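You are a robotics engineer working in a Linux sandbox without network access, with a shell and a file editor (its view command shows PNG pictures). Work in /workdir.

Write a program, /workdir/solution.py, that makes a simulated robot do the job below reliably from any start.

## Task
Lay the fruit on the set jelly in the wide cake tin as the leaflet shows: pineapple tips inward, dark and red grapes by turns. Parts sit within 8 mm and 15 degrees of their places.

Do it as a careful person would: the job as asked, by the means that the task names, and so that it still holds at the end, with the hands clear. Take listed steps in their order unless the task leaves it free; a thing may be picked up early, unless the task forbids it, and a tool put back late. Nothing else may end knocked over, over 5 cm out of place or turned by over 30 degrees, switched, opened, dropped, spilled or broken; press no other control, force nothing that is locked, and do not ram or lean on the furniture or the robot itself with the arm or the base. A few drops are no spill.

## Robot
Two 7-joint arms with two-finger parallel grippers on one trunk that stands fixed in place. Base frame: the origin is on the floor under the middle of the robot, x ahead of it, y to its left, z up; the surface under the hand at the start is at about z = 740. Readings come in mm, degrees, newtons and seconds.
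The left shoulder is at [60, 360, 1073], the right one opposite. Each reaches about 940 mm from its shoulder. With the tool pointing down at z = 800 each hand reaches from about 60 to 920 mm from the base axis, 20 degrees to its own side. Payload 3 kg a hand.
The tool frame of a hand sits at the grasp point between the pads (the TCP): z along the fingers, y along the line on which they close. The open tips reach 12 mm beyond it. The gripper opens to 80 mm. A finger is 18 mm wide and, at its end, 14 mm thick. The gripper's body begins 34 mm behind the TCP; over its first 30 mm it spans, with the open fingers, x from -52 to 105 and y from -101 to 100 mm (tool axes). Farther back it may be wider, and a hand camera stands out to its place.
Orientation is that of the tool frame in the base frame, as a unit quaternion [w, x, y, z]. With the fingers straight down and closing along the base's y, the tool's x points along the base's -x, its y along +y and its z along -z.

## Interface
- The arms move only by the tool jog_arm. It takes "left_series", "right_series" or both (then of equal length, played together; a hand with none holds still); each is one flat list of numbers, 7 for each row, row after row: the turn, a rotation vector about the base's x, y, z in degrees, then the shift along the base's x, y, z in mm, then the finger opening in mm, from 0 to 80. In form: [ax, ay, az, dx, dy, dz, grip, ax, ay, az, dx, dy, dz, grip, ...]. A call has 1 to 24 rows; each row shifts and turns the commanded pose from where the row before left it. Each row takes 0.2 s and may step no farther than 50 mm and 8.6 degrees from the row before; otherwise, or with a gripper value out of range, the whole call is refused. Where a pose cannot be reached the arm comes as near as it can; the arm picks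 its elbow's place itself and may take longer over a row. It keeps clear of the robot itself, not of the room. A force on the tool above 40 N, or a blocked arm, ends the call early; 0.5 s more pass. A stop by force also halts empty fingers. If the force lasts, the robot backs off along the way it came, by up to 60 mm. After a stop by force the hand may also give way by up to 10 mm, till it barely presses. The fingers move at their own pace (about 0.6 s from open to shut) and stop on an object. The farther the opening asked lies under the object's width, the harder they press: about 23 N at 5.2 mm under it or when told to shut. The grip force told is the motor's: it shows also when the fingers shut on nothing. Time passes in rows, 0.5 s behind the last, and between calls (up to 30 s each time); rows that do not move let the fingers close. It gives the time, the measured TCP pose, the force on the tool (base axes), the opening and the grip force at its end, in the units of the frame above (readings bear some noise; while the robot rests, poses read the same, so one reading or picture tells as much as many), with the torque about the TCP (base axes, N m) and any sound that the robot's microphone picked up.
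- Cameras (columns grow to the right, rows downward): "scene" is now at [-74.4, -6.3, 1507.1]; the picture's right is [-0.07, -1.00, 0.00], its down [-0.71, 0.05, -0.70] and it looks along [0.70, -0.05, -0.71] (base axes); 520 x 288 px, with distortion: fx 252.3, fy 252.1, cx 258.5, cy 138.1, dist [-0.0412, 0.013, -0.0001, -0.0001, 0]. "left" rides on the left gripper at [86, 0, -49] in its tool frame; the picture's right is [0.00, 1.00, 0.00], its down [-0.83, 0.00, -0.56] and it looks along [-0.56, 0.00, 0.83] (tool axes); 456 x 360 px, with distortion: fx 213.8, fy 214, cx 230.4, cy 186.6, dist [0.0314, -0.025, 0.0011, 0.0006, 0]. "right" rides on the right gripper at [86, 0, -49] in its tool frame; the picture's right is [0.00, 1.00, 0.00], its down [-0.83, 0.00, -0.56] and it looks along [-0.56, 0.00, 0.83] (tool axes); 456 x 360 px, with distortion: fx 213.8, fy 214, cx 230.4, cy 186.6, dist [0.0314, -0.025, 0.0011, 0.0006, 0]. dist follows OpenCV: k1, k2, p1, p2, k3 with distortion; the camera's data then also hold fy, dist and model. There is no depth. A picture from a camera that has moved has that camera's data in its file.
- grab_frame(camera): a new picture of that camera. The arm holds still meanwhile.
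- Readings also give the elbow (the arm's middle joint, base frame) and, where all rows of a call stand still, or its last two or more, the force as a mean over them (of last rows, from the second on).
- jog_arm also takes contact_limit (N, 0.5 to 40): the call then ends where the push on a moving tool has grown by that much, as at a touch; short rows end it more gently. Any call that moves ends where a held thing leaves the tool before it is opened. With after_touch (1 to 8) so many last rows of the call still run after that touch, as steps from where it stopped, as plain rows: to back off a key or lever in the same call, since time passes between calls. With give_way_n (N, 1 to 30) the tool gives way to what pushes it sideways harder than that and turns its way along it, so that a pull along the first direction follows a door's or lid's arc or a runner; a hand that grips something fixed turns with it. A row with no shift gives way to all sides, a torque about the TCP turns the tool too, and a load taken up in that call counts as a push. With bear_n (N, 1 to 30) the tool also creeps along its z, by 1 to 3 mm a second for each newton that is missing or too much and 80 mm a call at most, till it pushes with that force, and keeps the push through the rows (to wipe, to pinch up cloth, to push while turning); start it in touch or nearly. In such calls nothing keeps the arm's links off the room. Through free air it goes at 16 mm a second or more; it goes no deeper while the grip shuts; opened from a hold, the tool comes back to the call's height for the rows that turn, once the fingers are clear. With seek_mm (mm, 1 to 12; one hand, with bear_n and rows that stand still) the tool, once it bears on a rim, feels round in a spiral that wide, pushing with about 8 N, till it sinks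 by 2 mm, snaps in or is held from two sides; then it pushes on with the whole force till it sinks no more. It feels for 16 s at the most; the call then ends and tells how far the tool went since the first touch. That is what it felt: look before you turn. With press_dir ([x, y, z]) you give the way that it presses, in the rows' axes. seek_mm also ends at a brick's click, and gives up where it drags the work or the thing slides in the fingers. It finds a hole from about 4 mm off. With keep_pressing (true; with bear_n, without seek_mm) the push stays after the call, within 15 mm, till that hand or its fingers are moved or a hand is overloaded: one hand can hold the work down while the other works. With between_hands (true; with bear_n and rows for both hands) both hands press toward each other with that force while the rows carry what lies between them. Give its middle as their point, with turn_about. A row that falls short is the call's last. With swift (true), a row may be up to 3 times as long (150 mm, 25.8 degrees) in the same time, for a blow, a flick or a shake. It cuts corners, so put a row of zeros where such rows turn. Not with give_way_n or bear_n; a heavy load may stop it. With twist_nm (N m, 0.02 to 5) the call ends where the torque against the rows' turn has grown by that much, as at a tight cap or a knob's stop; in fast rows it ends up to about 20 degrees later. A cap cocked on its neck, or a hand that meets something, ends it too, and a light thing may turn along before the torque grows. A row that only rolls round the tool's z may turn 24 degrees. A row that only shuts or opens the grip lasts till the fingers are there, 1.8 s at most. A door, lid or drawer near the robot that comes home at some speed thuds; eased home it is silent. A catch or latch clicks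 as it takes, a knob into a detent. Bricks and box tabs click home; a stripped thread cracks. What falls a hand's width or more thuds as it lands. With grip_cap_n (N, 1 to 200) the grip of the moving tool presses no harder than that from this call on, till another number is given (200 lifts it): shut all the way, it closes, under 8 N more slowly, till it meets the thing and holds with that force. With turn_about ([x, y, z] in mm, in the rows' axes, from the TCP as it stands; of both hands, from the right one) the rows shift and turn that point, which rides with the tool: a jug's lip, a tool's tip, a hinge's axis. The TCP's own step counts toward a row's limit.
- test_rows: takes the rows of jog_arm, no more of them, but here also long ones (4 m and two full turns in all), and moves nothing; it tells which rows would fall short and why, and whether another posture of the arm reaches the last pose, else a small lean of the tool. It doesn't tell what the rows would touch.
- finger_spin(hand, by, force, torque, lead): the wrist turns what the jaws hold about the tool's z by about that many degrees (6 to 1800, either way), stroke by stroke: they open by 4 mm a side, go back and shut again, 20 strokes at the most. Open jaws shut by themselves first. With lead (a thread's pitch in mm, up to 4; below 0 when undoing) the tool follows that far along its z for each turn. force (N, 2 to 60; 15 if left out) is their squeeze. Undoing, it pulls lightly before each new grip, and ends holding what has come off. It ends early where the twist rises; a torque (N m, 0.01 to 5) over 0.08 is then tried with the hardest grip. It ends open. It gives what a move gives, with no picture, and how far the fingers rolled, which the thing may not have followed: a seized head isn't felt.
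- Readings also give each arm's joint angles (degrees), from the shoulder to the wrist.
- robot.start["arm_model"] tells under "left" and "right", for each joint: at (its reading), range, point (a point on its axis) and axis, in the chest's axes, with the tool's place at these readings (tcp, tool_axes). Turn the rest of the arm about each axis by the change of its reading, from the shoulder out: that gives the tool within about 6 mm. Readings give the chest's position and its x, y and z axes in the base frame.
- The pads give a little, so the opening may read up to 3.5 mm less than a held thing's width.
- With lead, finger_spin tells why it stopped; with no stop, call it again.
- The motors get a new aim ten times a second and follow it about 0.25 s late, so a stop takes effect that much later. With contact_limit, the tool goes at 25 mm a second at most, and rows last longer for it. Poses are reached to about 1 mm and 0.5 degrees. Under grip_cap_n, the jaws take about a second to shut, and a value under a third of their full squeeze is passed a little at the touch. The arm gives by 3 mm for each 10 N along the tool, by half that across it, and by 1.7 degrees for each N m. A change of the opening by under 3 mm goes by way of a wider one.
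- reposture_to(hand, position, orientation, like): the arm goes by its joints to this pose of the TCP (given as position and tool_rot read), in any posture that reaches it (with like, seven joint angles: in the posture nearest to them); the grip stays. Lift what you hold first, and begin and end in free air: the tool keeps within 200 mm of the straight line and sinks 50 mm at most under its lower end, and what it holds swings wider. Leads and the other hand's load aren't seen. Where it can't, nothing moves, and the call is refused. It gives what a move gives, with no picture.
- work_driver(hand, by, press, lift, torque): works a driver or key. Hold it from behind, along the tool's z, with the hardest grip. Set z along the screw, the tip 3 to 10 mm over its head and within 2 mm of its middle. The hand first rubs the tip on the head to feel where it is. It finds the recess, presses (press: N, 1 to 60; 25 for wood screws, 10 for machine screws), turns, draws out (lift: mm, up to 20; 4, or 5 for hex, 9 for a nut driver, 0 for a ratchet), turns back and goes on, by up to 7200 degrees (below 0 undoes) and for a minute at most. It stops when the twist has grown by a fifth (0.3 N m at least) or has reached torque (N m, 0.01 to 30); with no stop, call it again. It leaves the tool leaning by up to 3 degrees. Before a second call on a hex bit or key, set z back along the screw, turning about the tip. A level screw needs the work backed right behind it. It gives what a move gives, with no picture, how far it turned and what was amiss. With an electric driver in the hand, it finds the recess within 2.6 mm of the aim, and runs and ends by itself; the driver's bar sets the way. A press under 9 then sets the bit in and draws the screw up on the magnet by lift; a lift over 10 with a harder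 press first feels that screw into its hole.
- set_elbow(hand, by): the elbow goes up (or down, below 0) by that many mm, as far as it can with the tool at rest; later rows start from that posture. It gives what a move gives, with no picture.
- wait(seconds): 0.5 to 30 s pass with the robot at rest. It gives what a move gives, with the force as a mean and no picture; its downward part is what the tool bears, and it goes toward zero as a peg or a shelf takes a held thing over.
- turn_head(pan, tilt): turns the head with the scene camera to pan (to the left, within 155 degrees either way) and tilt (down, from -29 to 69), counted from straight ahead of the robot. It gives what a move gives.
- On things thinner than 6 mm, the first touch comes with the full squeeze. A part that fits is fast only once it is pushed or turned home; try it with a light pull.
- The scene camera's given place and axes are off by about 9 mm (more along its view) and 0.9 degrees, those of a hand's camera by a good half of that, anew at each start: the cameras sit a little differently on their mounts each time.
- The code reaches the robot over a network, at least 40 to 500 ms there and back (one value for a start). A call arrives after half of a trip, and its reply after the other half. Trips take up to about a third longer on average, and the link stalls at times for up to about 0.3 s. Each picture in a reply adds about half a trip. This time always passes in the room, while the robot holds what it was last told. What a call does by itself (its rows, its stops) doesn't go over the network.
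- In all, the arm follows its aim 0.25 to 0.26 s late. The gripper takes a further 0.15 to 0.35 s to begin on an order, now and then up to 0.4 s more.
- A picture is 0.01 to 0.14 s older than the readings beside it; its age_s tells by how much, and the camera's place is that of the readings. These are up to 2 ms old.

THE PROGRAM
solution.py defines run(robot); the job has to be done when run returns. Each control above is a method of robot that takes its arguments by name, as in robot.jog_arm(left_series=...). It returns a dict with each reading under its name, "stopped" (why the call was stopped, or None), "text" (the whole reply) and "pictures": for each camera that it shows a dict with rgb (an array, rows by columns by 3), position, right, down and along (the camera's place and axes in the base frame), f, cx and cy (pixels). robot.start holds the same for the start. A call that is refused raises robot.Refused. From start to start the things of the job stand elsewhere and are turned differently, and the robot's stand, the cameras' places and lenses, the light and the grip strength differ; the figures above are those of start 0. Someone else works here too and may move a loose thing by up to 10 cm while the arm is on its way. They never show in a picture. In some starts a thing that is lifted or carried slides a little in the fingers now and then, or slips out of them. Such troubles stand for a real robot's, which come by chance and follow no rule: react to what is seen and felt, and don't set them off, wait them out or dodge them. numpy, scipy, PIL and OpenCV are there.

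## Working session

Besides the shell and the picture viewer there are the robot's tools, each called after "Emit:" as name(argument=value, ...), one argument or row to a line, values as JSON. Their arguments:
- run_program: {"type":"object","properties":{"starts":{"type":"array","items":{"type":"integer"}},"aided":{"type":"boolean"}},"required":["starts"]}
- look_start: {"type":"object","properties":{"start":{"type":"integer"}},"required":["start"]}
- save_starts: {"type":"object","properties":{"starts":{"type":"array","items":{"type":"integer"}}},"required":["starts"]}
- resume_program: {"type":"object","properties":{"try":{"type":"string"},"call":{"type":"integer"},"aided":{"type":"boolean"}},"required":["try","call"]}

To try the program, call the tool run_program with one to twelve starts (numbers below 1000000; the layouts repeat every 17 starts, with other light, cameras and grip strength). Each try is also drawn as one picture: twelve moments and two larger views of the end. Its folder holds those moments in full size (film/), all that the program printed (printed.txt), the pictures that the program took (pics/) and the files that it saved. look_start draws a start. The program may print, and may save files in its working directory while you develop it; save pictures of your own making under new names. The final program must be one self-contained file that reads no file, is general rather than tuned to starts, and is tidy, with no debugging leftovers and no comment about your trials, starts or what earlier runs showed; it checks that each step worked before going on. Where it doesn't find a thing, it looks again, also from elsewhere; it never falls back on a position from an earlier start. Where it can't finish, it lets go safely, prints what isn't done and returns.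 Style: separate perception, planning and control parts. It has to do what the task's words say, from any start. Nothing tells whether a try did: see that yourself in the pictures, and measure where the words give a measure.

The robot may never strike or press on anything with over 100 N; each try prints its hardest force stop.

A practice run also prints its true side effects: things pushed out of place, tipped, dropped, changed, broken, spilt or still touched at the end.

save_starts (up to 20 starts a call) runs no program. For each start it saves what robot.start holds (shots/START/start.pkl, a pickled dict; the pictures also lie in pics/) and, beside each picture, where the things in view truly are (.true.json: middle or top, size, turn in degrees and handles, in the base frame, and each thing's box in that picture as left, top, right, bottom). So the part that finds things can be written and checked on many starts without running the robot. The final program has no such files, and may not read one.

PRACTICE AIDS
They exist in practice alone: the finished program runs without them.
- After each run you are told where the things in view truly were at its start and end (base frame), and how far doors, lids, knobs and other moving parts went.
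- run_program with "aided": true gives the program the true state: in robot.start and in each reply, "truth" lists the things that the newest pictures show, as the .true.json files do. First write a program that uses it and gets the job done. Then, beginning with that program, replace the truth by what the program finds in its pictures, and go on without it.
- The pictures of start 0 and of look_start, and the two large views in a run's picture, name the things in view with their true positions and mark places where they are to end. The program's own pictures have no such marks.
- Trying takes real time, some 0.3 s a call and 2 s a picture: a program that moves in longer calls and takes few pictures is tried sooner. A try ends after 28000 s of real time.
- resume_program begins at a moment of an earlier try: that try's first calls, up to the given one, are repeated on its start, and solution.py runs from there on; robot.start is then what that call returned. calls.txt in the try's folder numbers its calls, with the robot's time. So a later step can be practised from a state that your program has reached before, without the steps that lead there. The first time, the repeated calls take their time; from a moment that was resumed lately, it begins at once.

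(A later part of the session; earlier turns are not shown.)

```bash
cd /workdir; wc -l solution.py; cat tlib.py; cat build.sh; sed -n 1,260p solution.py
```

```text
1951 solution.py
import importlib.util,sys,glob,types
import numpy as np
from data import data
src=''.join(open(f).read() for f in sorted(glob.glob('/workdir/src/[a-e]_*.py')))
S=types.ModuleType('S'); sys.modules['S']=S; open('/workdir/tmp/built.py','w').write(src); exec(compile(src,'/workdir/tmp/built.py','exec'),S.__dict__)
from scipy.spatial.transform import Rotation
KN={'pine':S.PINEAPPLE,'kiwi':S.KIWI,'dark':S.DARK_GRAPE,'red ':S.RED_GRAPE,'hull':S.STRAWBERRY}
def mkview(p,cam):
    q=p['quat']; v=S.View(p,cam,np.array(p['tcp']),Rotation.from_quat([*q[1:],q[0]]).as_matrix(),p['width']); v.tag=p.get('tag'); v.p=p; return v
def draw(v,fruits,gamma=0.8):
    import cv2
    im=(255*(v.p['rgb']/255.)**gamma).astype(np.uint8)
    e=cv2.morphologyEx((v.clear>0).astype(np.uint8),cv2.MORPH_GRADIENT,np.ones((2,2)))>0; im[e]=(0,120,255)
    for f in fruits:
        _,px,_=S.silhouette(v,f); cv2.polylines(im,[(px*16).astype(np.int32)],True,(255,0,255),1,cv2.LINE_AA,4)
        cv2.putText(im,f'{f.kind.name[0]}{f.support:.2f}',tuple(int(x) for x in px.min(0)),0,.35,(255,255,255))
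    return im
import pickle
def cams(s):
    out={}
    for h in('left','right'):
        c=S.Camera(); vars(c).update(pickle.load(open(f'/workdir/tmp/cam_{s}_{h}.pkl','rb'))); out[h]=c
    return out
def views(s,*tags):
    C=cams(s); return [mkview(p,C[p['cam']]) for p in data(s)['log'] if p['tag'] in tags]
#!/bin/sh
cd /workdir; cat src/[a-e]_*.py > solution.py
if [ "$1" = debug ]; then cat src/z_debug.py >> solution.py; fi
python3 -m py_compile solution.py
"""Lay the fruit on the set jelly in the cake tin, as the leaflet shows.

The file has four parts: perception (pictures to places), planning (reach,
clearance, grips and routes), control (arm moves) and the job that ties them
together.  Lengths are in mm and angles in degrees, in the robot's base frame.
"""
import heapq
from contextlib import suppress
from dataclasses import dataclass, field, replace
from functools import cached_property, lru_cache, partial
from itertools import chain, count, islice, product

import cv2
import numpy as np
from scipy.optimize import least_squares
from scipy.spatial.transform import Rotation

# =============================================================================
# The things of the job
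# =============================================================================

X_AXIS, Y_AXIS, Z_AXIS = np.eye(3)


def turn(axis, degrees):
    """The matrix that turns about an axis."""
    return cv2.Rodrigues(np.radians(degrees) * np.asarray(axis, float))[0]


def heading(degrees):
    """The level unit vector (or vectors) with that bearing from the x axis."""
    angle = np.radians(degrees)
    return np.stack([np.cos(angle), np.sin(angle)], axis=-1)


def bearing(vector):
    return np.degrees(np.arctan2(vector[..., 1], vector[..., 0]))


def wrap(degrees):
    return (degrees + 180.0) % 360.0 - 180.0


def apart(first, second):
    """The level distance between two points."""
    return float(np.linalg.norm(np.asarray(first)[:2] - np.asarray(second)[:2]))


def lathe(profile):
    """Points on a round body, given as (height, radius) pairs."""
    ring = heading(np.arange(0, 360, 15))
    return np.vstack([np.c_[ring * radius, np.full(len(ring), z)] for z, radius in profile])


def prism(outline, height):
    return np.array([(x, y, z) for z in (0.0, height) for x, y in outline])


@dataclass(frozen=True, eq=False)
class Kind:
    """A kind of fruit: a convex body that stands on z = 0, centred on its z axis.
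    A slice is the same either way up."""
    name: str
    colour: str
    points: np.ndarray
    is_round: bool = True
    is_slice: bool = False

    @property
    def height(self):
        return self.points[:, 2].max()

    @property
    def radius(self):
        return np.linalg.norm(self.points[:, :2], axis=1).max()


# A wedge has its tip towards its own -x.
WEDGE_OUTLINE = np.array([(-19, -4.8), (15.5, -14.5), (18.1, -7.5), (19, 0),
                          (18.1, 7.5), (15.5, 14.5), (-19, 4.8)])
GRAPE_PROFILE = [(0, 10.2), (3, 10.4), (6, 10.3), (9, 9.7), (12, 8.1), (14.5, 5.2), (16, 1.5)]
STRAWBERRY = Kind("strawberry", "red", lathe([(0, 14.0), (4, 16.4), (9, 17.6), (14, 17.3), (20, 15.8),
                                              (26, 13.2), (32, 9.3), (36, 5.5), (38, 2.5)]))
PINEAPPLE = Kind("pineapple wedge", "yellow", prism(WEDGE_OUTLINE, 15.0), is_round=False, is_slice=True)
KIWI = Kind("kiwi round", "green", lathe([(0, 20.7), (12, 20.7)]), is_slice=True)
DARK_GRAPE = Kind("dark grape half", "dark", lathe(GRAPE_PROFILE))
RED_GRAPE = Kind("red grape half", "red", lathe(GRAPE_PROFILE))

# The leaflet's steps in their order: the fruit, its distance from the tin's
# middle, and its bearings counted from the right of the view "from above".
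LEAFLET_STEPS = [
    (STRAWBERRY, 0.0, (0,)),
    (PINEAPPLE, 75.0, (30, 90, 150, 210, 270, 330)),
    (KIWI, 72.0, (0, 60, 120, 180, 240, 300)),
    (DARK_GRAPE, 72.0, (0, 120, 240)),
    (RED_GRAPE, 72.0, (60, 180, 300)),
]
KINDS = [kind for kind, _, _ in LEAFLET_STEPS]
NEEDED = {kind: len(bearings) for kind, _, bearings in LEAFLET_STEPS}
GRAPES = (DARK_GRAPE, RED_GRAPE)          # they lie on the kiwi rounds
ALLOWED_SHIFT, ALLOWED_TURN = 8.0, 15.0

NOMINAL_TABLE = 740.0
TIN_OUTER, TIN_INNER, TIN_HEIGHT = 117.5, 114.5, 38.0
JELLY_RADIUS, JELLY_HEIGHT = 111.0, 16.0
TRAY_HALF = np.array([140.0, 115.0])
TRAY_CORNER, TRAY_RIM_WIDTH, TRAY_HEIGHT, TRAY_FLOOR = 20.0, 7.0, 11.0, 4.0
LEAFLET_HALF = np.array([96.5, 210.0])    # it stands like a tent and faces its own -x
LEAFLET_HEIGHT, LEAFLET_RIDGE = 265.0, 47.0

FINGER_TIP, FINGER_HALF_WIDTH, PAD_THICKNESS, FULL_OPENING = 12.5, 9.0, 14.5, 80.0


@dataclass(eq=False)
class Fruit:
    """A piece of fruit: the middle of its body and its axes, with how well the pictures bore
    them out, how many pixels they had to the mm, and whether they were from several sides."""
    kind: Kind
    middle: np.ndarray
    axes: np.ndarray = field(default_factory=lambda: np.eye(3))
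    support: float = 0.0
    sharpness: float = 0.0
    is_studied: bool = False

    @property
    def yaw(self):
        return float(bearing(self.axes[:, 0]))

    @property
    def tilt(self):
        return float(np.degrees(np.arccos(np.clip(self.axes[2, 2], -1, 1))))

    @property
    def points(self):
        return (self.kind.points - Z_AXIS * self.kind.height / 2) @ self.axes.T + self.middle

    @property
    def foot(self):
        return self.points[:, 2].min()

    @property
    def top(self):
        return self.points[:, 2].max()


@dataclass
class Footing:
    """Where the tin, a tray or the leaflet stands, and how well the pictures bore that out."""
    middle: np.ndarray
    yaw: float = 0.0
    support: float = 0.0

    def local(self, points):
        return (np.asarray(points)[..., :2] - self.middle) @ turn(Z_AXIS, self.yaw)[:2, :2]


@dataclass
class Layout:
    """Where everything is on the table."""
    table: float = NOMINAL_TABLE
    tin: Footing = None
    leaflet: Footing = None
    trays: list = field(default_factory=list)
    fruit: list = field(default_factory=list)
    pattern_angle: float = -90.0          # the leaflet's right is the robot's right
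    work_area: np.ndarray = None          # the outline round all that lay on the table at first

    def mark_work_area(self):
        things = [thing.middle[:2] for thing in (self.tin, *self.trays, *self.fruit)]
        self.work_area = cv2.convexHull(np.array(things + [self.tin.middle - (TIN_OUTER + 60, 0)], np.float32))

    def beyond_work_area(self, point):
        return -cv2.pointPolygonTest(self.work_area, (float(point[0]), float(point[1])), True)

    def in_tin(self, point):
        return self.tin is not None and apart(point, self.tin.middle) < JELLY_RADIUS

    def floor_at(self, point, kind=None):
        """The height on which a fruit of this kind would lie there."""
        if kind in GRAPES:
            for kiwi in self.fruit:
                if kiwi.kind is KIWI and apart(kiwi.middle, point) < KIWI.radius - 3:
                    return kiwi.top
        if self.in_tin(point):
            return self.table + JELLY_HEIGHT
        on_tray = any((np.abs(tray.local(point)) < TRAY_HALF - 2).all() for tray in self.trays)
        return self.table + TRAY_FLOOR * on_tray

    def lies_flat(self, fruit):
        return bool(fruit.tilt < 1 and abs(fruit.foot - self.floor_at(fruit.middle, fruit.kind)) < TRAY_FLOOR + 1)

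    def lacks(self, kind):
        return sum(fruit.kind is kind for fruit in self.fruit) < NEEDED[kind]

    def besides(self, fruit):
        return [other for other in self.fruit if other is not fruit]

    def distance(self, points, fruit=()):
        """How far points are from the tin's wall, the trays' rims, the leaflet and these fruit.

        Heights are known better than places, so room overhead counts threefold; the leaflet
        is given a wide berth, so room beside it counts half.  Wall and rims are thin but
        do not give way, so a point within one of them counts as deep within.
        """
        level, height = points[..., :2], points[..., 2] - self.table
        gaps = [np.full(height.shape, 500.0)]
        if self.tin is not None:
            radius = np.linalg.norm(level - self.tin.middle, axis=-1)
            inner = np.interp(height, (JELLY_HEIGHT, TIN_HEIGHT), (JELLY_RADIUS, TIN_INNER))
            gaps.append(np.maximum(np.maximum(inner - radius, radius - TIN_OUTER), 3 * (height - TIN_HEIGHT)))
        for tray in self.trays:
            beyond = np.abs(tray.local(points)) - TRAY_HALF + TRAY_CORNER
            edge = np.linalg.norm(np.maximum(beyond, 0), axis=-1) + np.minimum(beyond.max(axis=-1), 0) - TRAY_CORNER
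            gaps.append(np.maximum(np.maximum(edge, -edge - TRAY_RIM_WIDTH), 3 * (height - TRAY_HEIGHT)))
        gaps = [np.where(gap < 0, gap - 10, gap) for gap in gaps]
        if self.leaflet is not None:
            deep, wide = np.moveaxis(self.leaflet.local(points), -1, 0)
            faces = [(LEAFLET_HEIGHT * (way * deep - LEAFLET_HALF[0]) + run * height) / np.hypot(run, LEAFLET_HEIGHT)
                     for way in (-1, 1) for run in [LEAFLET_HALF[0] - way * LEAFLET_RIDGE]]
            gaps.append(np.maximum.reduce([*faces, np.abs(wide) - LEAFLET_HALF[1], height - LEAFLET_HEIGHT]) / 2)
        nearest = np.minimum.reduce(gaps)
        directions = heading(np.arange(0, 360, 15)).T
        for piece in fruit:
            body = piece.points
            over = 3 * (points[..., 2] - body[:, 2].max())
            low = over < nearest
            aside = (level[low] @ directions - (body[:, :2] @ directions).max(axis=0)).max(axis=-1)
            nearest[low] = np.minimum(nearest[low], np.maximum(aside, over[low]))
        return nearest


# =============================================================================
# Perception
# =============================================================================

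COLOUR_THRESHOLD = {"green": 0.13, "yellow": 0.2, "red": 0.25, "dark": 0.3}
HIDING_COLOURS = {"green": ("yellow", "red", "dark"), "yellow": ("green", "red", "dark"),
                  "red": (), "dark": ()}
FAINT_EDGE = 0.04                           # change of log brightness per pixel
LEAST_WIRE_SUPPORT, LEAST_SIDE_SUPPORT = 0.16, 0.25
EDGE_INSET = {"green": 0.7, "yellow": 0.7, "red": 0.3, "dark": 0.3}     # pixels
EDGE_INSET_SPREAD = 0.3
FAINT_FIT, FAIR_FIT, GOOD_FIT, SURE_FIT = 0.3, 0.45, 0.55, 0.75     # shares of an outline that are borne out


@dataclass
class Camera:
    """What has been learnt of a hand camera: its mounting error and the table's colour in it."""
    shift: np.ndarray = field(default_factory=lambda: np.zeros(3))
    twist: np.ndarray = field(default_factory=lambda: np.zeros(3))
    table_colour: np.ndarray = None
    calibrated: bool = False


class View:
    """A picture of a hand camera, with the pose and opening of that hand and a load to overlook."""

    def __init__(self, picture, camera, tool_position, tool_axes, opening, load=None):
        self.camera, self.opening, self.load = camera, opening, load
        self.tool_position, self.tool_axes = tool_position, tool_axes
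```

```bash
cd /workdir; sed -n 260,760p solution.py
```

```text
        self.tool_position, self.tool_axes = tool_position, tool_axes
        self.log_rgb = np.log(cv2.GaussianBlur(picture["rgb"].astype(np.float32), (0, 0), 0.7) + 6)
        self.size = self.log_rgb.shape[:2]
        self.told_position = np.array(picture["position"], float)
        self.told_axes = np.array([picture[name] for name in ("right", "down", "along")], float)
        self.focal = np.array([picture["f"], picture.get("fy", picture["f"])])
        self.centre = np.array([picture["cx"], picture["cy"]])
        self.distortion = np.array(picture.get("dist", np.zeros(5)), float)
        self.remount()

    def remount(self):
        """Take over the camera's present calibration."""
        self.position = self.told_position + self.camera.shift @ self.told_axes
        self.axes = Rotation.from_rotvec(self.camera.twist, degrees=True).as_matrix() @ self.told_axes
        self._colours, self._clear, self._edges = None, None, {}

    def project(self, points):
        """Pixels of points; those behind the camera land far outside the picture."""
        local = (points - self.position) @ self.axes.T
        flat = local[..., :2] / np.maximum(local[..., 2:], 1.0)
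        x, y = np.clip(flat[..., 0], -1.5, 1.5), np.clip(flat[..., 1], -1.5, 1.5)
        k1, k2, p1, p2, k3 = self.distortion
        r2 = np.minimum(x * x + y * y, 2.3)
        flat = flat * (1 + r2 * (k1 + r2 * (k2 + r2 * k3)))[..., None]
        flat += np.stack([2 * p1 * x * y + p2 * (r2 + 2 * x * x),
                          p1 * (r2 + 2 * y * y) + 2 * p2 * x * y], axis=-1)
        return np.where(local[..., 2:] > 1.0, flat * self.focal + self.centre, -9999.0)

    def on_level(self, pixels, z):
        """The points at height z that these pixels show."""
        matrix = np.array([[self.focal[0], 0, self.centre[0]], [0, self.focal[1], self.centre[1]], [0, 0, 1]])
        flat = cv2.undistortPoints(np.array(pixels, float).reshape(-1, 1, 2), matrix, self.distortion)[:, 0]
        rays = np.c_[flat, np.ones(len(flat))] @ self.axes
        return self.position + rays * ((z - self.position[2]) / np.minimum(rays[:, 2:], -1e-3))

    def pixels_per_mm(self, point):
        return self.focal[0] / max((point - self.position) @ self.axes[2], 1.0)

    def hull_mask(self, points, grow=0):
        """The pixels that a convex body covers."""
        mask = np.zeros(self.size, np.uint8)
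        hull = cv2.convexHull(np.clip(self.project(points), -2000, 2000).round().astype(np.int32))
        cv2.fillConvexPoly(mask, hull, 1)
        if grow:
            cv2.polylines(mask, [hull], True, 1, 2 * grow + 1)
        return mask > 0

    @property
    def clear(self):
        """1 where the picture shows the room, 0 where the own hand is in the way."""
        if self._clear is None:
            hidden = np.zeros(self.size, bool)
            for part in hand_parts_in_view(self.opening):
                hidden |= self.hull_mask(part @ self.tool_axes.T + self.tool_position,
                                         2 if self.camera.calibrated else 18)
            if self.load is not None:
                hidden |= self.hull_mask(self.load.points @ self.tool_axes.T + self.tool_position, 14)
            hidden[[0, -1], :] = hidden[:, [0, -1]] = True
            self._clear = (~hidden).astype(np.float32)
        return self._clear

    @property
    def colours(self):
        """How strongly each pixel has each fruit's colour; table, trays and tin give about 0."""
        if self._colours is None:
            red, green, blue = np.moveaxis(self.log_rgb - self.camera.table_colour, 2, 0)
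            warm, rich, bright = red - green, (red + green) / 2 - blue, (red + green + blue) / 3
            purple = cv2.GaussianBlur(np.minimum(warm - 0.6 * rich, 0.1 - rich), (0, 0), 0.7)
            purple = cv2.dilate(purple, cv2.getStructuringElement(cv2.MORPH_ELLIPSE, (7, 7)))
            strengths = {
                "green": np.minimum(0.6 * rich - warm, -2.2 * warm - 0.22 * rich),
                "yellow": np.minimum.reduce([rich, 4 * warm + 0.7 * rich + 0.1, 1.6 * rich - 3 * warm + 0.1]),
                "red": np.minimum(warm, 1.4 * warm - 0.8 * rich),
                "dark": np.minimum((purple - 0.04) / 0.2, (-bright - 0.35) / 0.8),
            }
            self._colours = {name: np.clip(value, 0, 1.2).astype(np.float32)
                             for name, value in strengths.items()}
        return self._colours

    @cached_property
    def _dimness(self):
        return -np.exp(self.log_rgb[..., 1] - self.camera.table_colour[1])

    def contrast(self, colour):
        """The layer that falls most sharply at the outline of a fruit of that colour."""
        if colour in ("red", "dark"):
            return self._dimness
        return self.colours[colour]

    def edges(self, blur):
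        """For each pixel the cosine and sine of twice its edge's slant, times that edge's
        distinctness, and as a third layer whether the pixel is clear."""
        if blur not in self._edges:
            across, down = (cv2.Sobel(self.log_rgb, cv2.CV_32F, *order, scale=1 / 8) for order in ((1, 0), (0, 1)))
            power = (across * across + down * down).sum(axis=2)
            weight = self.clear / (np.sqrt(power + 1e-9) * (np.sqrt(power) + FAINT_EDGE))
            slants = np.dstack([(down * down - across * across).sum(axis=2) * weight,
                                -2 * (across * down).sum(axis=2) * weight])
            if blur <= 1:   # a close fit heeds lines only, not soft shading
                slants -= 0.8 * cv2.GaussianBlur(slants, (0, 0), 5.5)
            self._edges[blur] = cv2.GaussianBlur(np.dstack([slants, self.clear]), (0, 0), blur)
        return self._edges[blur]

    def shows(self, points):
        """The share of these points that lie in the clear part of the picture."""
        return float(sample(self.clear, self.project(points)[None]).mean())


def sample(image, pixels):
    """The image's values at a grid of pixels; 0 outside it."""
    return cv2.remap(image, np.clip(pixels, -9999, 9999).astype(np.float32), None, cv2.INTER_LINEAR)


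def box_corners(xs, ys, zs):
    return np.array(list(product(xs, ys, zs)), float)


def hand_parts_in_view(opening):
    """The convex parts of a hand that its own camera sees, in the tool frame."""
    parts = [box_corners((-20, 20), (-101, 101), (-34, -42))]
    for side in (-1, 1):
        def slab(half_width, inner, outer, z):
            return box_corners((-half_width, half_width), side * (opening / 2 + np.array([inner, outer])), (z,))
        pad_root = slab(FINGER_HALF_WIDTH, 0, PAD_THICKNESS, -6)
        parts.append(np.vstack([slab(FINGER_HALF_WIDTH, 0, PAD_THICKNESS, FINGER_TIP), pad_root]))
        parts.append(np.vstack([slab(FINGER_HALF_WIDTH, 6, PAD_THICKNESS, -5),
                                slab(10.5, 9, 26, -22), slab(10.5, 0, 26, -36)]))
    return parts


def measure_table_colour(views):
    """The commonest colour in the middle of pictures taken from high over the table."""
    pixels = np.vstack([view.log_rgb[view.size[0] // 6:view.size[0] * 3 // 5:3, ::3].reshape(-1, 3)
                        for view in views])
    tint = pixels - pixels.mean(axis=1, keepdims=True)
    usual = np.median(tint, axis=0)
    for width in (0.1, 0.06, 0.04):
        alike = np.linalg.norm(tint - usual, axis=1) < width
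        if alike.any():
            usual = np.median(tint[alike], axis=0)
    return (usual + np.median(pixels.mean(axis=1))).astype(np.float32)


# ---- Tin, trays and leaflet ---------------------------------------------------

@dataclass
class Wireframe:
    """Points on a thing's edges, the edges' directions, and the sides they are seen from."""
    points: np.ndarray
    tangents: np.ndarray
    facing: np.ndarray

    @classmethod
    def of(cls, *loops):
        """From closed loops, each with the side it is seen from: 1 outside, -1 inside, 0 any."""
        tangents = [np.roll(loop, -1, axis=0) - loop for loop, _ in loops]
        return cls(np.vstack([loop + step / 2 for (loop, _), step in zip(loops, tangents)]),
                   np.vstack([step / np.linalg.norm(step, axis=1, keepdims=True) for step in tangents]),
                   np.vstack([side * np.cross(step, Z_AXIS) for (_, side), step in zip(loops, tangents)]))

    def __getitem__(self, part):
        return Wireframe(self.points[part], self.tangents[part], self.facing[part])

    def placed(self, footing, table):
        return self.points @ turn(Z_AXIS, footing.yaw).T + np.r_[footing.middle, table]


def circle(radius, z):
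    return np.c_[radius * heading(np.arange(0, 360, 4)), np.full(90, z)]


def polygon(corners, per_side):
    ends = np.roll(corners, -1, axis=0)
    return np.vstack([np.linspace(start, end, per_side, endpoint=False) for start, end in zip(corners, ends)])


def rectangle(half, z):
    return polygon(np.array([(x * half[0], y * half[1], z) for x, y in ((1, 1), (-1, 1), (-1, -1), (1, -1))]), 30)


def leaflet_frame(left, right, low, high, per_side):
    """A frame on the leaflet's face, in shares of its half width and of its height."""
    bottom = np.array([1.5 - LEAFLET_HALF[0], 0.0, 0.0])
    upward = np.array([LEAFLET_HALF[0] + LEAFLET_RIDGE, 0.0, LEAFLET_HEIGHT])
    return polygon(np.array([bottom + side * LEAFLET_HALF[1] * Y_AXIS + up * upward
                             for side, up in ((left, low), (right, low), (right, high), (left, high))]), per_side)


TIN_WIRE = Wireframe.of((circle(TIN_OUTER, TIN_HEIGHT), 0), (circle(TIN_INNER, TIN_HEIGHT), 0),
                        (circle(JELLY_RADIUS, JELLY_HEIGHT), -1))
TRAY_WIRE = Wireframe.of((rectangle(TRAY_HALF - 1, TRAY_HEIGHT - 2), 0))
LEAFLET_PANELS = [leaflet_frame(left, left + 0.48, 0.025, 0.467, 8) for left in (-0.96, -0.48, 0, 0.48)]
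LEAFLET_WIRE = Wireframe.of(*[(frame, 0) for frame in (leaflet_frame(-1, 1, 0, 1, 40), *LEAFLET_PANELS)])


def wire_support(views, wire, middles, yaw, table, blur):
    """For each place on the table, how well the pictures' edges follow the wireframe there."""
    axes = turn(Z_AXIS, yaw)
    points = (wire.points @ axes.T + np.c_[middles, np.full(len(middles), table)][:, None]).astype(np.float32)
    agreement, seen = np.zeros((2, *points.shape[:2]))
    for view in views:
        pixels = view.project(points)
        right, down = np.moveaxis(view.project(points + wire.tangents @ axes.T) - pixels, -1, 0)
        cosine, sine, clear = np.moveaxis(sample(view.edges(blur), pixels), -1, 0)
        faces = ((view.position - points) * (wire.facing @ axes.T)).sum(axis=-1) >= 0
        alike = (cosine * (right ** 2 - down ** 2) + sine * 2 * right * down) / (right ** 2 + down ** 2 + 1e-9)
        agreement += faces * alike
        seen += faces * clear
    counted = np.minimum(seen, 1)
    return (agreement / np.maximum(seen, 1)).sum(axis=1) / np.maximum(counted.sum(axis=1), 0.25 * len(wire.points))


def grid(middle, half, step):
    xs, ys = (centre + step * np.arange(-(reach // step), reach // step + 1)
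              for centre, reach in zip(middle, np.broadcast_to(half, 2)))
    return np.array(list(product(xs, ys)))


def fit_wire(views, wire, footing, table, may_turn=True):
    """Improve a footing that is right to about 15 mm."""
    for step, blur in ((4.0, 2.0), (2.0, 1.0), (1.0, 0.7), (0.3, 0.7)):
        middles = grid(footing.middle, 4.01 * step, step)
        yaws = footing.yaw + step * 0.4 * (np.arange(-3, 4) if may_turn else np.zeros(1))
        support = np.array([wire_support(views, wire, middles, yaw, table, blur) for yaw in yaws])
        best_yaw, best_middle = np.unravel_index(support.argmax(), support.shape)
        footing = Footing(middles[best_middle], float(yaws[best_yaw]), float(support.max()))
    return footing


def search_wire(views, wire, middle, half, yaws, table, number):
    """The best footings of a thing within a region, the best first."""
    middles = grid(middle, half, 10.0)
    coarse = np.array([wire_support(views, wire[::3], middles, yaw, table, 3.0) for yaw in yaws])
    found = []
    for _ in range(number):
        best_yaw, best_middle = np.unravel_index(coarse.argmax(), coarse.shape)
        found.append(fit_wire(views, wire, Footing(middles[best_middle], yaws[best_yaw]), table, wire is not TIN_WIRE))
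        coarse[:, np.linalg.norm(middles - middles[best_middle], axis=1) < 35] = -1
    return sorted(found, key=lambda footing: -footing.support)


def find_footings(layout, views):
    """Search the pictures for the tin, the leaflet behind it and the trays; roughly, before calibration."""
    def search(wire, middle, half, number):
        found = search_wire(views, wire, middle, half, (0.0,), layout.table, number)
        return [footing for footing in found if footing.support > strictness * LEAST_WIRE_SUPPORT]

    strictness = 1.0 if all(view.camera.calibrated for view in views) else 0.5
    layout.tin = next(iter(search(TIN_WIRE, (620, 0), (300, 600), 2)), None)
    if layout.tin is None:
        return
    behind_tin = layout.tin.middle + (TIN_OUTER + LEAFLET_HALF[0] + 110, 0)
    layout.leaflet = next(iter(search(LEAFLET_WIRE, behind_tin, (120, 160), 4)), None)
    layout.trays = []
    for tray in search(TRAY_WIRE, (650, 0), (300, 750), 8):
        others = [layout.tin, *layout.trays]
        sides = [wire_support(views, TRAY_WIRE[side], tray.middle[None], tray.yaw, layout.table, 2.0)[0]
                 for side in np.split(np.arange(len(TRAY_WIRE.points)), 4)]
        if (min(sides) > strictness * LEAST_SIDE_SUPPORT
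                and all(apart(tray.middle, other.middle) > 2 * TRAY_HALF.min() - 10 for other in others)):
            layout.trays.append(tray)


def has_moved(views, wire, footing, table):
    """Whether the pictures show the place of a thing, but not the thing within about 3 mm of it."""
    if max((view.shows(wire.placed(footing, table)) for view in views), default=0.0) < 0.3:
        return False
    middles = grid(footing.middle, 12.01, 1.0)
    support = wire_support(views, wire, middles, footing.yaw, table, 0.7)
    close = np.linalg.norm(middles - footing.middle, axis=1) < 3.1
    return bool(support[close].max() < max(LEAST_WIRE_SUPPORT, 0.85 * support.max()))


def refit_trays(layout, views):
    """Measure anew the trays that these pictures show nearly whole."""
    for index, tray in enumerate(layout.trays):
        points = TRAY_WIRE.placed(tray, layout.table)
        if (sum(sample(view.clear, view.project(points)[None]) for view in views) > 0.5).mean() > 0.7:
            fit = fit_wire(views, TRAY_WIRE, tray, layout.table)
            layout.trays[index] = fit if fit.support > LEAST_SIDE_SUPPORT else tray


def follow_footing(views, wire, footing, table):
    """The footing of a thing that may have been shifted a little way, or None if it is not seen."""
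    found = search_wire(views, wire, footing.middle, 130.0, (footing.yaw,), table, 2)
    found.append(fit_wire(views, wire, footing, table, wire is not TIN_WIRE))
    best = max(found, key=lambda candidate: candidate.support)
    return best if best.support > LEAST_WIRE_SUPPORT else None


# ---- Fruit ------------------------------------------------------------------

def silhouette(view, fruit, number=48):
    """Evenly spread points of the fruit's outline: in space, in the picture, and their normals."""
    points = fruit.points
    pixels = view.project(points)
    ring = cv2.convexHull(pixels.astype(np.float32), returnPoints=False)[:, 0]
    ring = np.r_[ring, ring[0]]
    sides = np.diff(pixels[ring], axis=0)
    lengths = np.linalg.norm(sides, axis=1) + 1e-9
    along = np.r_[0, np.cumsum(lengths)]
    stations = (np.arange(number) + 0.5) / number * along[-1]
    side = np.searchsorted(along, stations) - 1
    share = ((stations - along[side]) / lengths[side])[:, None]
    spots = points[ring[side]] * (1 - share) + points[ring[side + 1]] * share
    normals = np.c_[sides[side, 1], -sides[side, 0]] / lengths[side, None]
    return spots, view.project(spots), normals


def find_edges(view, colour, pixels, normals, window):
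    """How far along each normal the colour ends; also whether it does, and whether that is in sight."""
    steps = np.arange(-window - 2, window + 2.01, 0.5)
    probes = pixels[:, None] + normals[:, None] * steps[None, :, None]
    profile, contrast = sample(view.colours[colour], probes), sample(view.contrast(colour), probes)
    unhidden = sample(view.clear, probes) > 0.99
    for other in HIDING_COLOURS[colour]:
        unhidden &= sample(view.colours[other], probes) < 2.2 * COLOUR_THRESHOLD[other]
    inside, outside = profile[:, :-8], profile[:, 8:]
    unhidden = unhidden[:, :-8] & unhidden[:, 4:-4] & unhidden[:, 8:]
    fall, steps = contrast[:, 3:-5] - contrast[:, 5:-3], steps[4:-4]
    is_edge = unhidden & (inside > COLOUR_THRESHOLD[colour] * 0.8) & (outside < 0.5 * inside)
    merit = np.where(is_edge, fall * np.exp(-0.5 * (steps / window) ** 2), 0)
    rows, best = np.arange(len(pixels)), merit.argmax(axis=1).clip(1, len(steps) - 2)
    before, peak, after = (fall[rows, best + shift] for shift in (-1, 0, 1))
    offsets = steps[best] + 0.5 * np.clip((after - before) / np.maximum(2 * (2 * peak - before - after), 1e-6), -1, 1)
    return offsets, merit[rows, best] > 0.01, unhidden[:, len(steps) // 2]


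def fit_fruit(views, fruit, shifts, turns=(), search=6.0):
    """Move a fruit till its outline lies on the edges of its colour.

    It may shift along and turn about the given axes, each with a likely size.  Blur draws
    the edges of a colour inward, so their common inset is fitted along with the pose.
    """
    fruit = replace(fruit)
    likely = np.array([size for _, size in (*shifts, *turns)] + [EDGE_INSET_SPREAD])
    moved = np.zeros(len(likely))
    for stage in (1.0, 0.7, 0.4, 0.2, 0.0, 0.0):
        slopes, gaps, visible = [], [], 0
        for view in views:
            spots, pixels, normals = silhouette(view, fruit)
            pixels = pixels - normals * (EDGE_INSET[fruit.kind.colour] + moved[-1])
            window = np.ceil(max(2.0, stage * search * view.pixels_per_mm(fruit.middle)))
            offsets, found, unhidden = find_edges(view, fruit.kind.colour, pixels, normals, min(window, 40))
            motions = [axis for axis, _ in shifts]
            motions += [np.cross(axis, spots - fruit.middle) * np.radians(1) for axis, _ in turns]
            here = view.project(spots)
            slope = [((view.project(spots + 0.1 * motion) - here) * normals).sum(1) * 10 for motion in motions]
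            slopes.append(np.array(slope + [-np.ones(len(spots))]).T[found])
            gaps.append(offsets[found])
            visible += (unhidden | found).sum()
        slopes, gaps = np.vstack(slopes), np.concatenate(gaps)
        if len(gaps) < 6:
            return replace(fruit, support=0.0)
        step = np.zeros(len(likely))
        for tolerance in (window, window / 2, max(window / 4, 0.7)):
            weights = 0.25 / (1 + ((gaps - slopes @ step) / tolerance) ** 2)
            step = np.linalg.solve(slopes.T @ (slopes * weights[:, None]) + np.diag(likely ** -2.0),
                                   slopes.T @ (weights * gaps) - moved / likely ** 2)
        moved += step
        fruit.middle = fruit.middle + sum(axis * size for (axis, _), size in zip(shifts, step))
        for (axis, _), size in zip(turns, step[len(shifts):]):
            fruit.axes = turn(axis, size) @ fruit.axes
    tolerance = max(1.0, 0.8 * views[0].pixels_per_mm(fruit.middle))
    agreement = np.exp(-0.5 * ((gaps - slopes @ step) / tolerance) ** 2).sum()
    fruit.support = float(agreement / max(visible, 28 * len(views)) * filling(views, fruit))
    fruit.sharpness = max(view.pixels_per_mm(fruit.middle) for view in views)
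    return fruit


def filling(views, fruit):
    """1 if enough of the fruit's picture has its colour, less for a mere rim of it."""
    colour = fruit.kind.colour
    shares = []
    for view in views:
        body = view.hull_mask(fruit.points) & (view.clear > 0)
        shares.append((view.colours[colour][body] > COLOUR_THRESHOLD[colour]).sum() / max(body.sum(), 1))
    return min(1.0, max(shares) / 0.45)


def fit_lying(views, fruit, search=6.0, any_yaw=False):
    """Fit a fruit that lies flat; its height is known once the camera's mounting is."""
    shifts = [(X_AXIS, 30.0), (Y_AXIS, 30.0)] + ([] if views[0].camera.calibrated else [(Z_AXIS, 12.0)])
    if fruit.kind.is_round:
        return fit_fruit(views, fruit, shifts, search=search)
    starts = range(0, 360, 40) if any_yaw else (0,)
    return max((fit_fruit(views, replace(fruit, axes=turn(Z_AXIS, start) @ fruit.axes), shifts,
                          [(Z_AXIS, 60.0)], search) for start in starts), key=lambda fit: fit.support)


def unexplained(view, colour, known):
    """The pixels of a colour that the known fruit do not account for."""
    mask = (view.colours[colour] > COLOUR_THRESHOLD[colour]) & (view.clear > 0)
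    for fruit in known:
        if fruit.kind.colour == colour and view.shows(fruit.points) > 0:
            mask &= ~view.hull_mask(fruit.points, grow=2)
    return mask


def colour_patches(view, colour, known):
    """Masks of the connected patches among those pixels."""
    number, labels, stats, _ = cv2.connectedComponentsWithStats(unexplained(view, colour, known).astype(np.uint8))
    return [labels == label for label in range(1, number) if stats[label, cv2.CC_STAT_AREA] >= 10]


def patch_starts(patch):
    """Pixels from which to fit fruit to a patch: its middle, then the middles of its two ends."""
    pixels = np.argwhere(patch)[:, ::-1].astype(float)
    middle = pixels.mean(axis=0)
    lengthwise = (pixels - middle) @ np.linalg.eigh(np.cov(pixels.T))[1][:, 1]
    return [middle, pixels[lengthwise > 0].mean(axis=0), pixels[lengthwise <= 0].mean(axis=0)]


def in_sight(view, layout, point):
    """Whether a point is near and steep enough below a camera, and not behind tin or leaflet."""
    ray = view.position - point
    length = np.linalg.norm(ray)
    if length > 560 or ray[2] < 0.42 * length:
        return False
    line = point + ray * np.arange(3, length, 2.0)[:, None] / length
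    return bool(replace(layout, trays=[]).distance(line).min() > 0)


def fruit_seen_at(view, layout, pixel, kind):
    """The fruit of that kind whose middle this pixel would show, or None."""
    for floor in (JELLY_HEIGHT + KIWI.height, JELLY_HEIGHT, TRAY_FLOOR, 0.0):
        middle = view.on_level(pixel, layout.table + floor + kind.height / 2)[0]
        if layout.floor_at(middle, kind) > layout.table + floor - 1:
            return Fruit(kind, middle) if in_sight(view, layout, middle) else None
    return None


def find_fruit(view, layout, known=(), least_support=GOOD_FIT):
    """The fruit that a picture shows lying in the layout, besides the known ones."""
    found = []
    for colour in COLOUR_THRESHOLD:
        for patch in colour_patches(view, colour, known):
            fits = []
            for (attempt, pixel), kind in product(enumerate(patch_starts(patch)), KINDS):
                guess = fruit_seen_at(view, layout, pixel, kind) if kind.colour == colour else None
                if guess is None:
                    continue
                fullness = patch.sum() / max(view.hull_mask(guess.points).sum(), 1)
                if (0.25 if attempt == 0 else 1.2) < fullness < 3.5:
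                    fit = fit_lying([view], guess, search=0.5 * kind.radius, any_yaw=True)
                    covered = (patch & view.hull_mask(fit.points, grow=1)).sum() / patch.sum()
                    fits.append((fit.support * np.sqrt(covered), fit))
            for _, fit in sorted(fits, key=lambda pair: -pair[0]):
                if fit.support >= least_support and not any(overlap(fit, other) for other in (*found, *known)):
                    found.append(fit)
    return found


def overlap(first, second):
    """Whether two sightings must be of the same piece."""
    return (first.kind.colour == second.kind.colour
            and apart(first.middle, second.middle) < 0.42 * (first.kind.radius + second.kind.radius) + 6
            and min(first.top, second.top) - max(first.foot, second.foot) > 6)


def confirm(view, layout, fruit):
    """Whether a picture shows a piece lying about where it is supposed to; a sharp one corrects its place."""
    if not layout.lies_flat(fruit) or view.shows(fruit.points) < 0.6 or not in_sight(view, layout, fruit.middle):
        return False
    fit = fit_lying([view], fruit, search=5.0)
    shift = apart(fit.middle, fruit.middle)
    if fit.support < GOOD_FIT or shift > 10:
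        return False
    if fit.sharpness > (0.5 if shift > 4 else 1.0) * fruit.sharpness:
        fruit.middle, fruit.axes, fruit.support, fruit.sharpness = fit.middle, fit.axes, fit.support, fit.sharpness
    return True


def gather_fruit(layout, views):
    """Fill the layout with the fruit that the pictures show best, as many as the leaflet needs."""
    found = []
    for view in views:
        for fruit in found:
            confirm(view, layout, fruit)
        found += [fruit for fruit in find_fruit(view, layout, found) if view.shows(fruit.points) > 0.85]
    for fruit in sorted(found, key=lambda fruit: -fruit.support):
        if layout.lacks(fruit.kind):
            layout.fruit.append(fruit)


def leads(view, layout, kind):
    """Spots at which a picture shows about as much unexplained colour as a piece of that kind has."""
    for patch in colour_patches(view, kind.colour, layout.fruit):
        guess = fruit_seen_at(view, layout, patch_starts(patch)[0], kind)
        if (guess is not None and layout.beyond_work_area(guess.middle) < 160
                and 0.2 < patch.sum() / max(view.hull_mask(guess.points).sum(), 1) < 4):
            yield guess.middle


# ---- Fruit in any posture, from several sides -----------------------------------

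def postures(kind):
    """Axes that are spread over all the ways in which a piece can lie."""
    rings = ((0, 1), (35, 6), (80, 8)) + (() if kind.is_slice else ((120, 8), (160, 4)))
    return [turn(np.r_[heading(side), 0], tilt) @ turn(Z_AXIS, spin)
            for tilt, number in rings for side in np.arange(number) * 360 / number
```

```bash
cd /workdir; for s in 1020 1021 1027; do echo == $s; ls runs/031_start$s/pics | tail -10; tail -15 runs/031_start$s/calls.txt | cut -c1-200; cat runs/031_start$s/printed.txt; done; cat runs/031_start1020/pics/$(ls runs/031_start1020/pics | grep json | tail -1)
```

```text
== 1020
576_right.json
576_right.png
581_right.json
581_right.png
586_left.json
586_left.png
589_left.json
589_left.png
592_left.json
592_left.png
534 839.8 s grab_frame
535 844.0 s jog_arm
536 845.0 s reposture_to
537 845.1 s test_rows
538 848.3 s jog_arm
539 848.3 s grab_frame
540 848.4 s test_rows
541 852.4 s jog_arm
542 852.5 s grab_frame
543 852.5 s test_rows
544 856.5 s jog_arm
545 856.6 s grab_frame
546 866.5 s jog_arm
547 868.2 s jog_arm
548 870.0 s reposture_to
Looking again: the fingers did not get the pineapple wedge.
Looking again: the fingers met something on their way down.
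Looking again: the fingers did not get the dark grape half.
Looking again: the fingers did not get the dark grape half.
Looking again: the dark grape half has slipped out.
The fruit lies in the tin as the leaflet shows.
== 1021
517_right.json
517_right.png
521_right.json
521_right.png
526_left.json
526_left.png
529_left.json
529_left.png
532_left.json
532_left.png
474 831.3 s grab_frame
475 837.0 s jog_arm
476 838.3 s jog_arm
477 838.5 s test_rows
478 841.6 s jog_arm
479 841.8 s grab_frame
480 842.1 s test_rows
481 846.2 s jog_arm
482 846.4 s grab_frame
483 846.7 s test_rows
484 850.8 s jog_arm
485 851.0 s grab_frame
486 858.8 s jog_arm
487 860.7 s jog_arm
488 865.9 s reposture_to
Looking again: the kiwi round has slipped out.
The fruit lies in the tin as the leaflet shows.
== 1027
738_right.json
738_right.png
742_right.json
742_right.png
746_left.json
746_left.png
749_left.json
749_left.png
752_left.json
752_left.png
688 1257.9 s jog_arm
689 1258.0 s grab_frame
690 1261.8 s jog_arm
691 1261.8 s test_rows
692 1265.2 s jog_arm
693 1265.2 s grab_frame
694 1265.3 s test_rows
695 1269.3 s jog_arm
696 1269.3 s grab_frame
697 1269.4 s test_rows
698 1273.4 s jog_arm
699 1273.4 s grab_frame
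700 1283.8 s jog_arm
701 1285.5 s jog_arm
702 1291.3 s reposture_to
Looking again: the pineapple wedge does not show as expected.
Looking again: the pineapple wedge does not show as expected.
Looking again: the pineapple wedge does not show as expected.
Looking again: the fingers did not get the kiwi round.
Looking again: the fingers met something on their way down.
Looking again: the fingers did not get the pineapple wedge.
The fruit lies in the tin as the leaflet shows.
{"position": [722.7, 26.5, 926.3], "right": [-0.6472, -0.7624, -0.0], "down": [-0.6294, 0.5343, 0.5642], "along": [-0.4301, 0.3651, -0.8256], "f": 213.8, "cx": 230.4, "cy": 186.6, "fy": 214.0, "dist": [0.0314, -0.025, 0.0011, 0.0006, 0], "model": "radial", "age_s": 0.023}
```

```bash
cd /workdir; cat > t_endsheet.py <<'EOF'
import sys,glob,cv2,numpy as np
runs=sorted(glob.glob(f'runs/{sys.argv[1]}_start*'))
for part in range(0,len(runs),6):
    tiles=[]
    for r in runs[part:part+6]:
        p=sorted([f for f in glob.glob(r+'/pics/*.png') if 'scene' not in f])[-1]
        im=cv2.resize(cv2.imread(p),None,fx=1.4,fy=1.4,interpolation=cv2.INTER_CUBIC)
        cv2.putText(im,r.split('start')[1],(8,24),0,.8,(255,255,255),2); tiles.append(im)
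    while len(tiles)<6: tiles.append(np.zeros_like(tiles[0]))
    cv2.imwrite(f'tmp/end_{sys.argv[1]}_{part//6}.png',np.vstack([np.hstack(tiles[:3]),np.hstack(tiles[3:])]))
EOF
python3 t_endsheet.py 031; ls tmp/end_031*
```

```text
tmp/end_031_0.png
tmp/end_031_1.png
```

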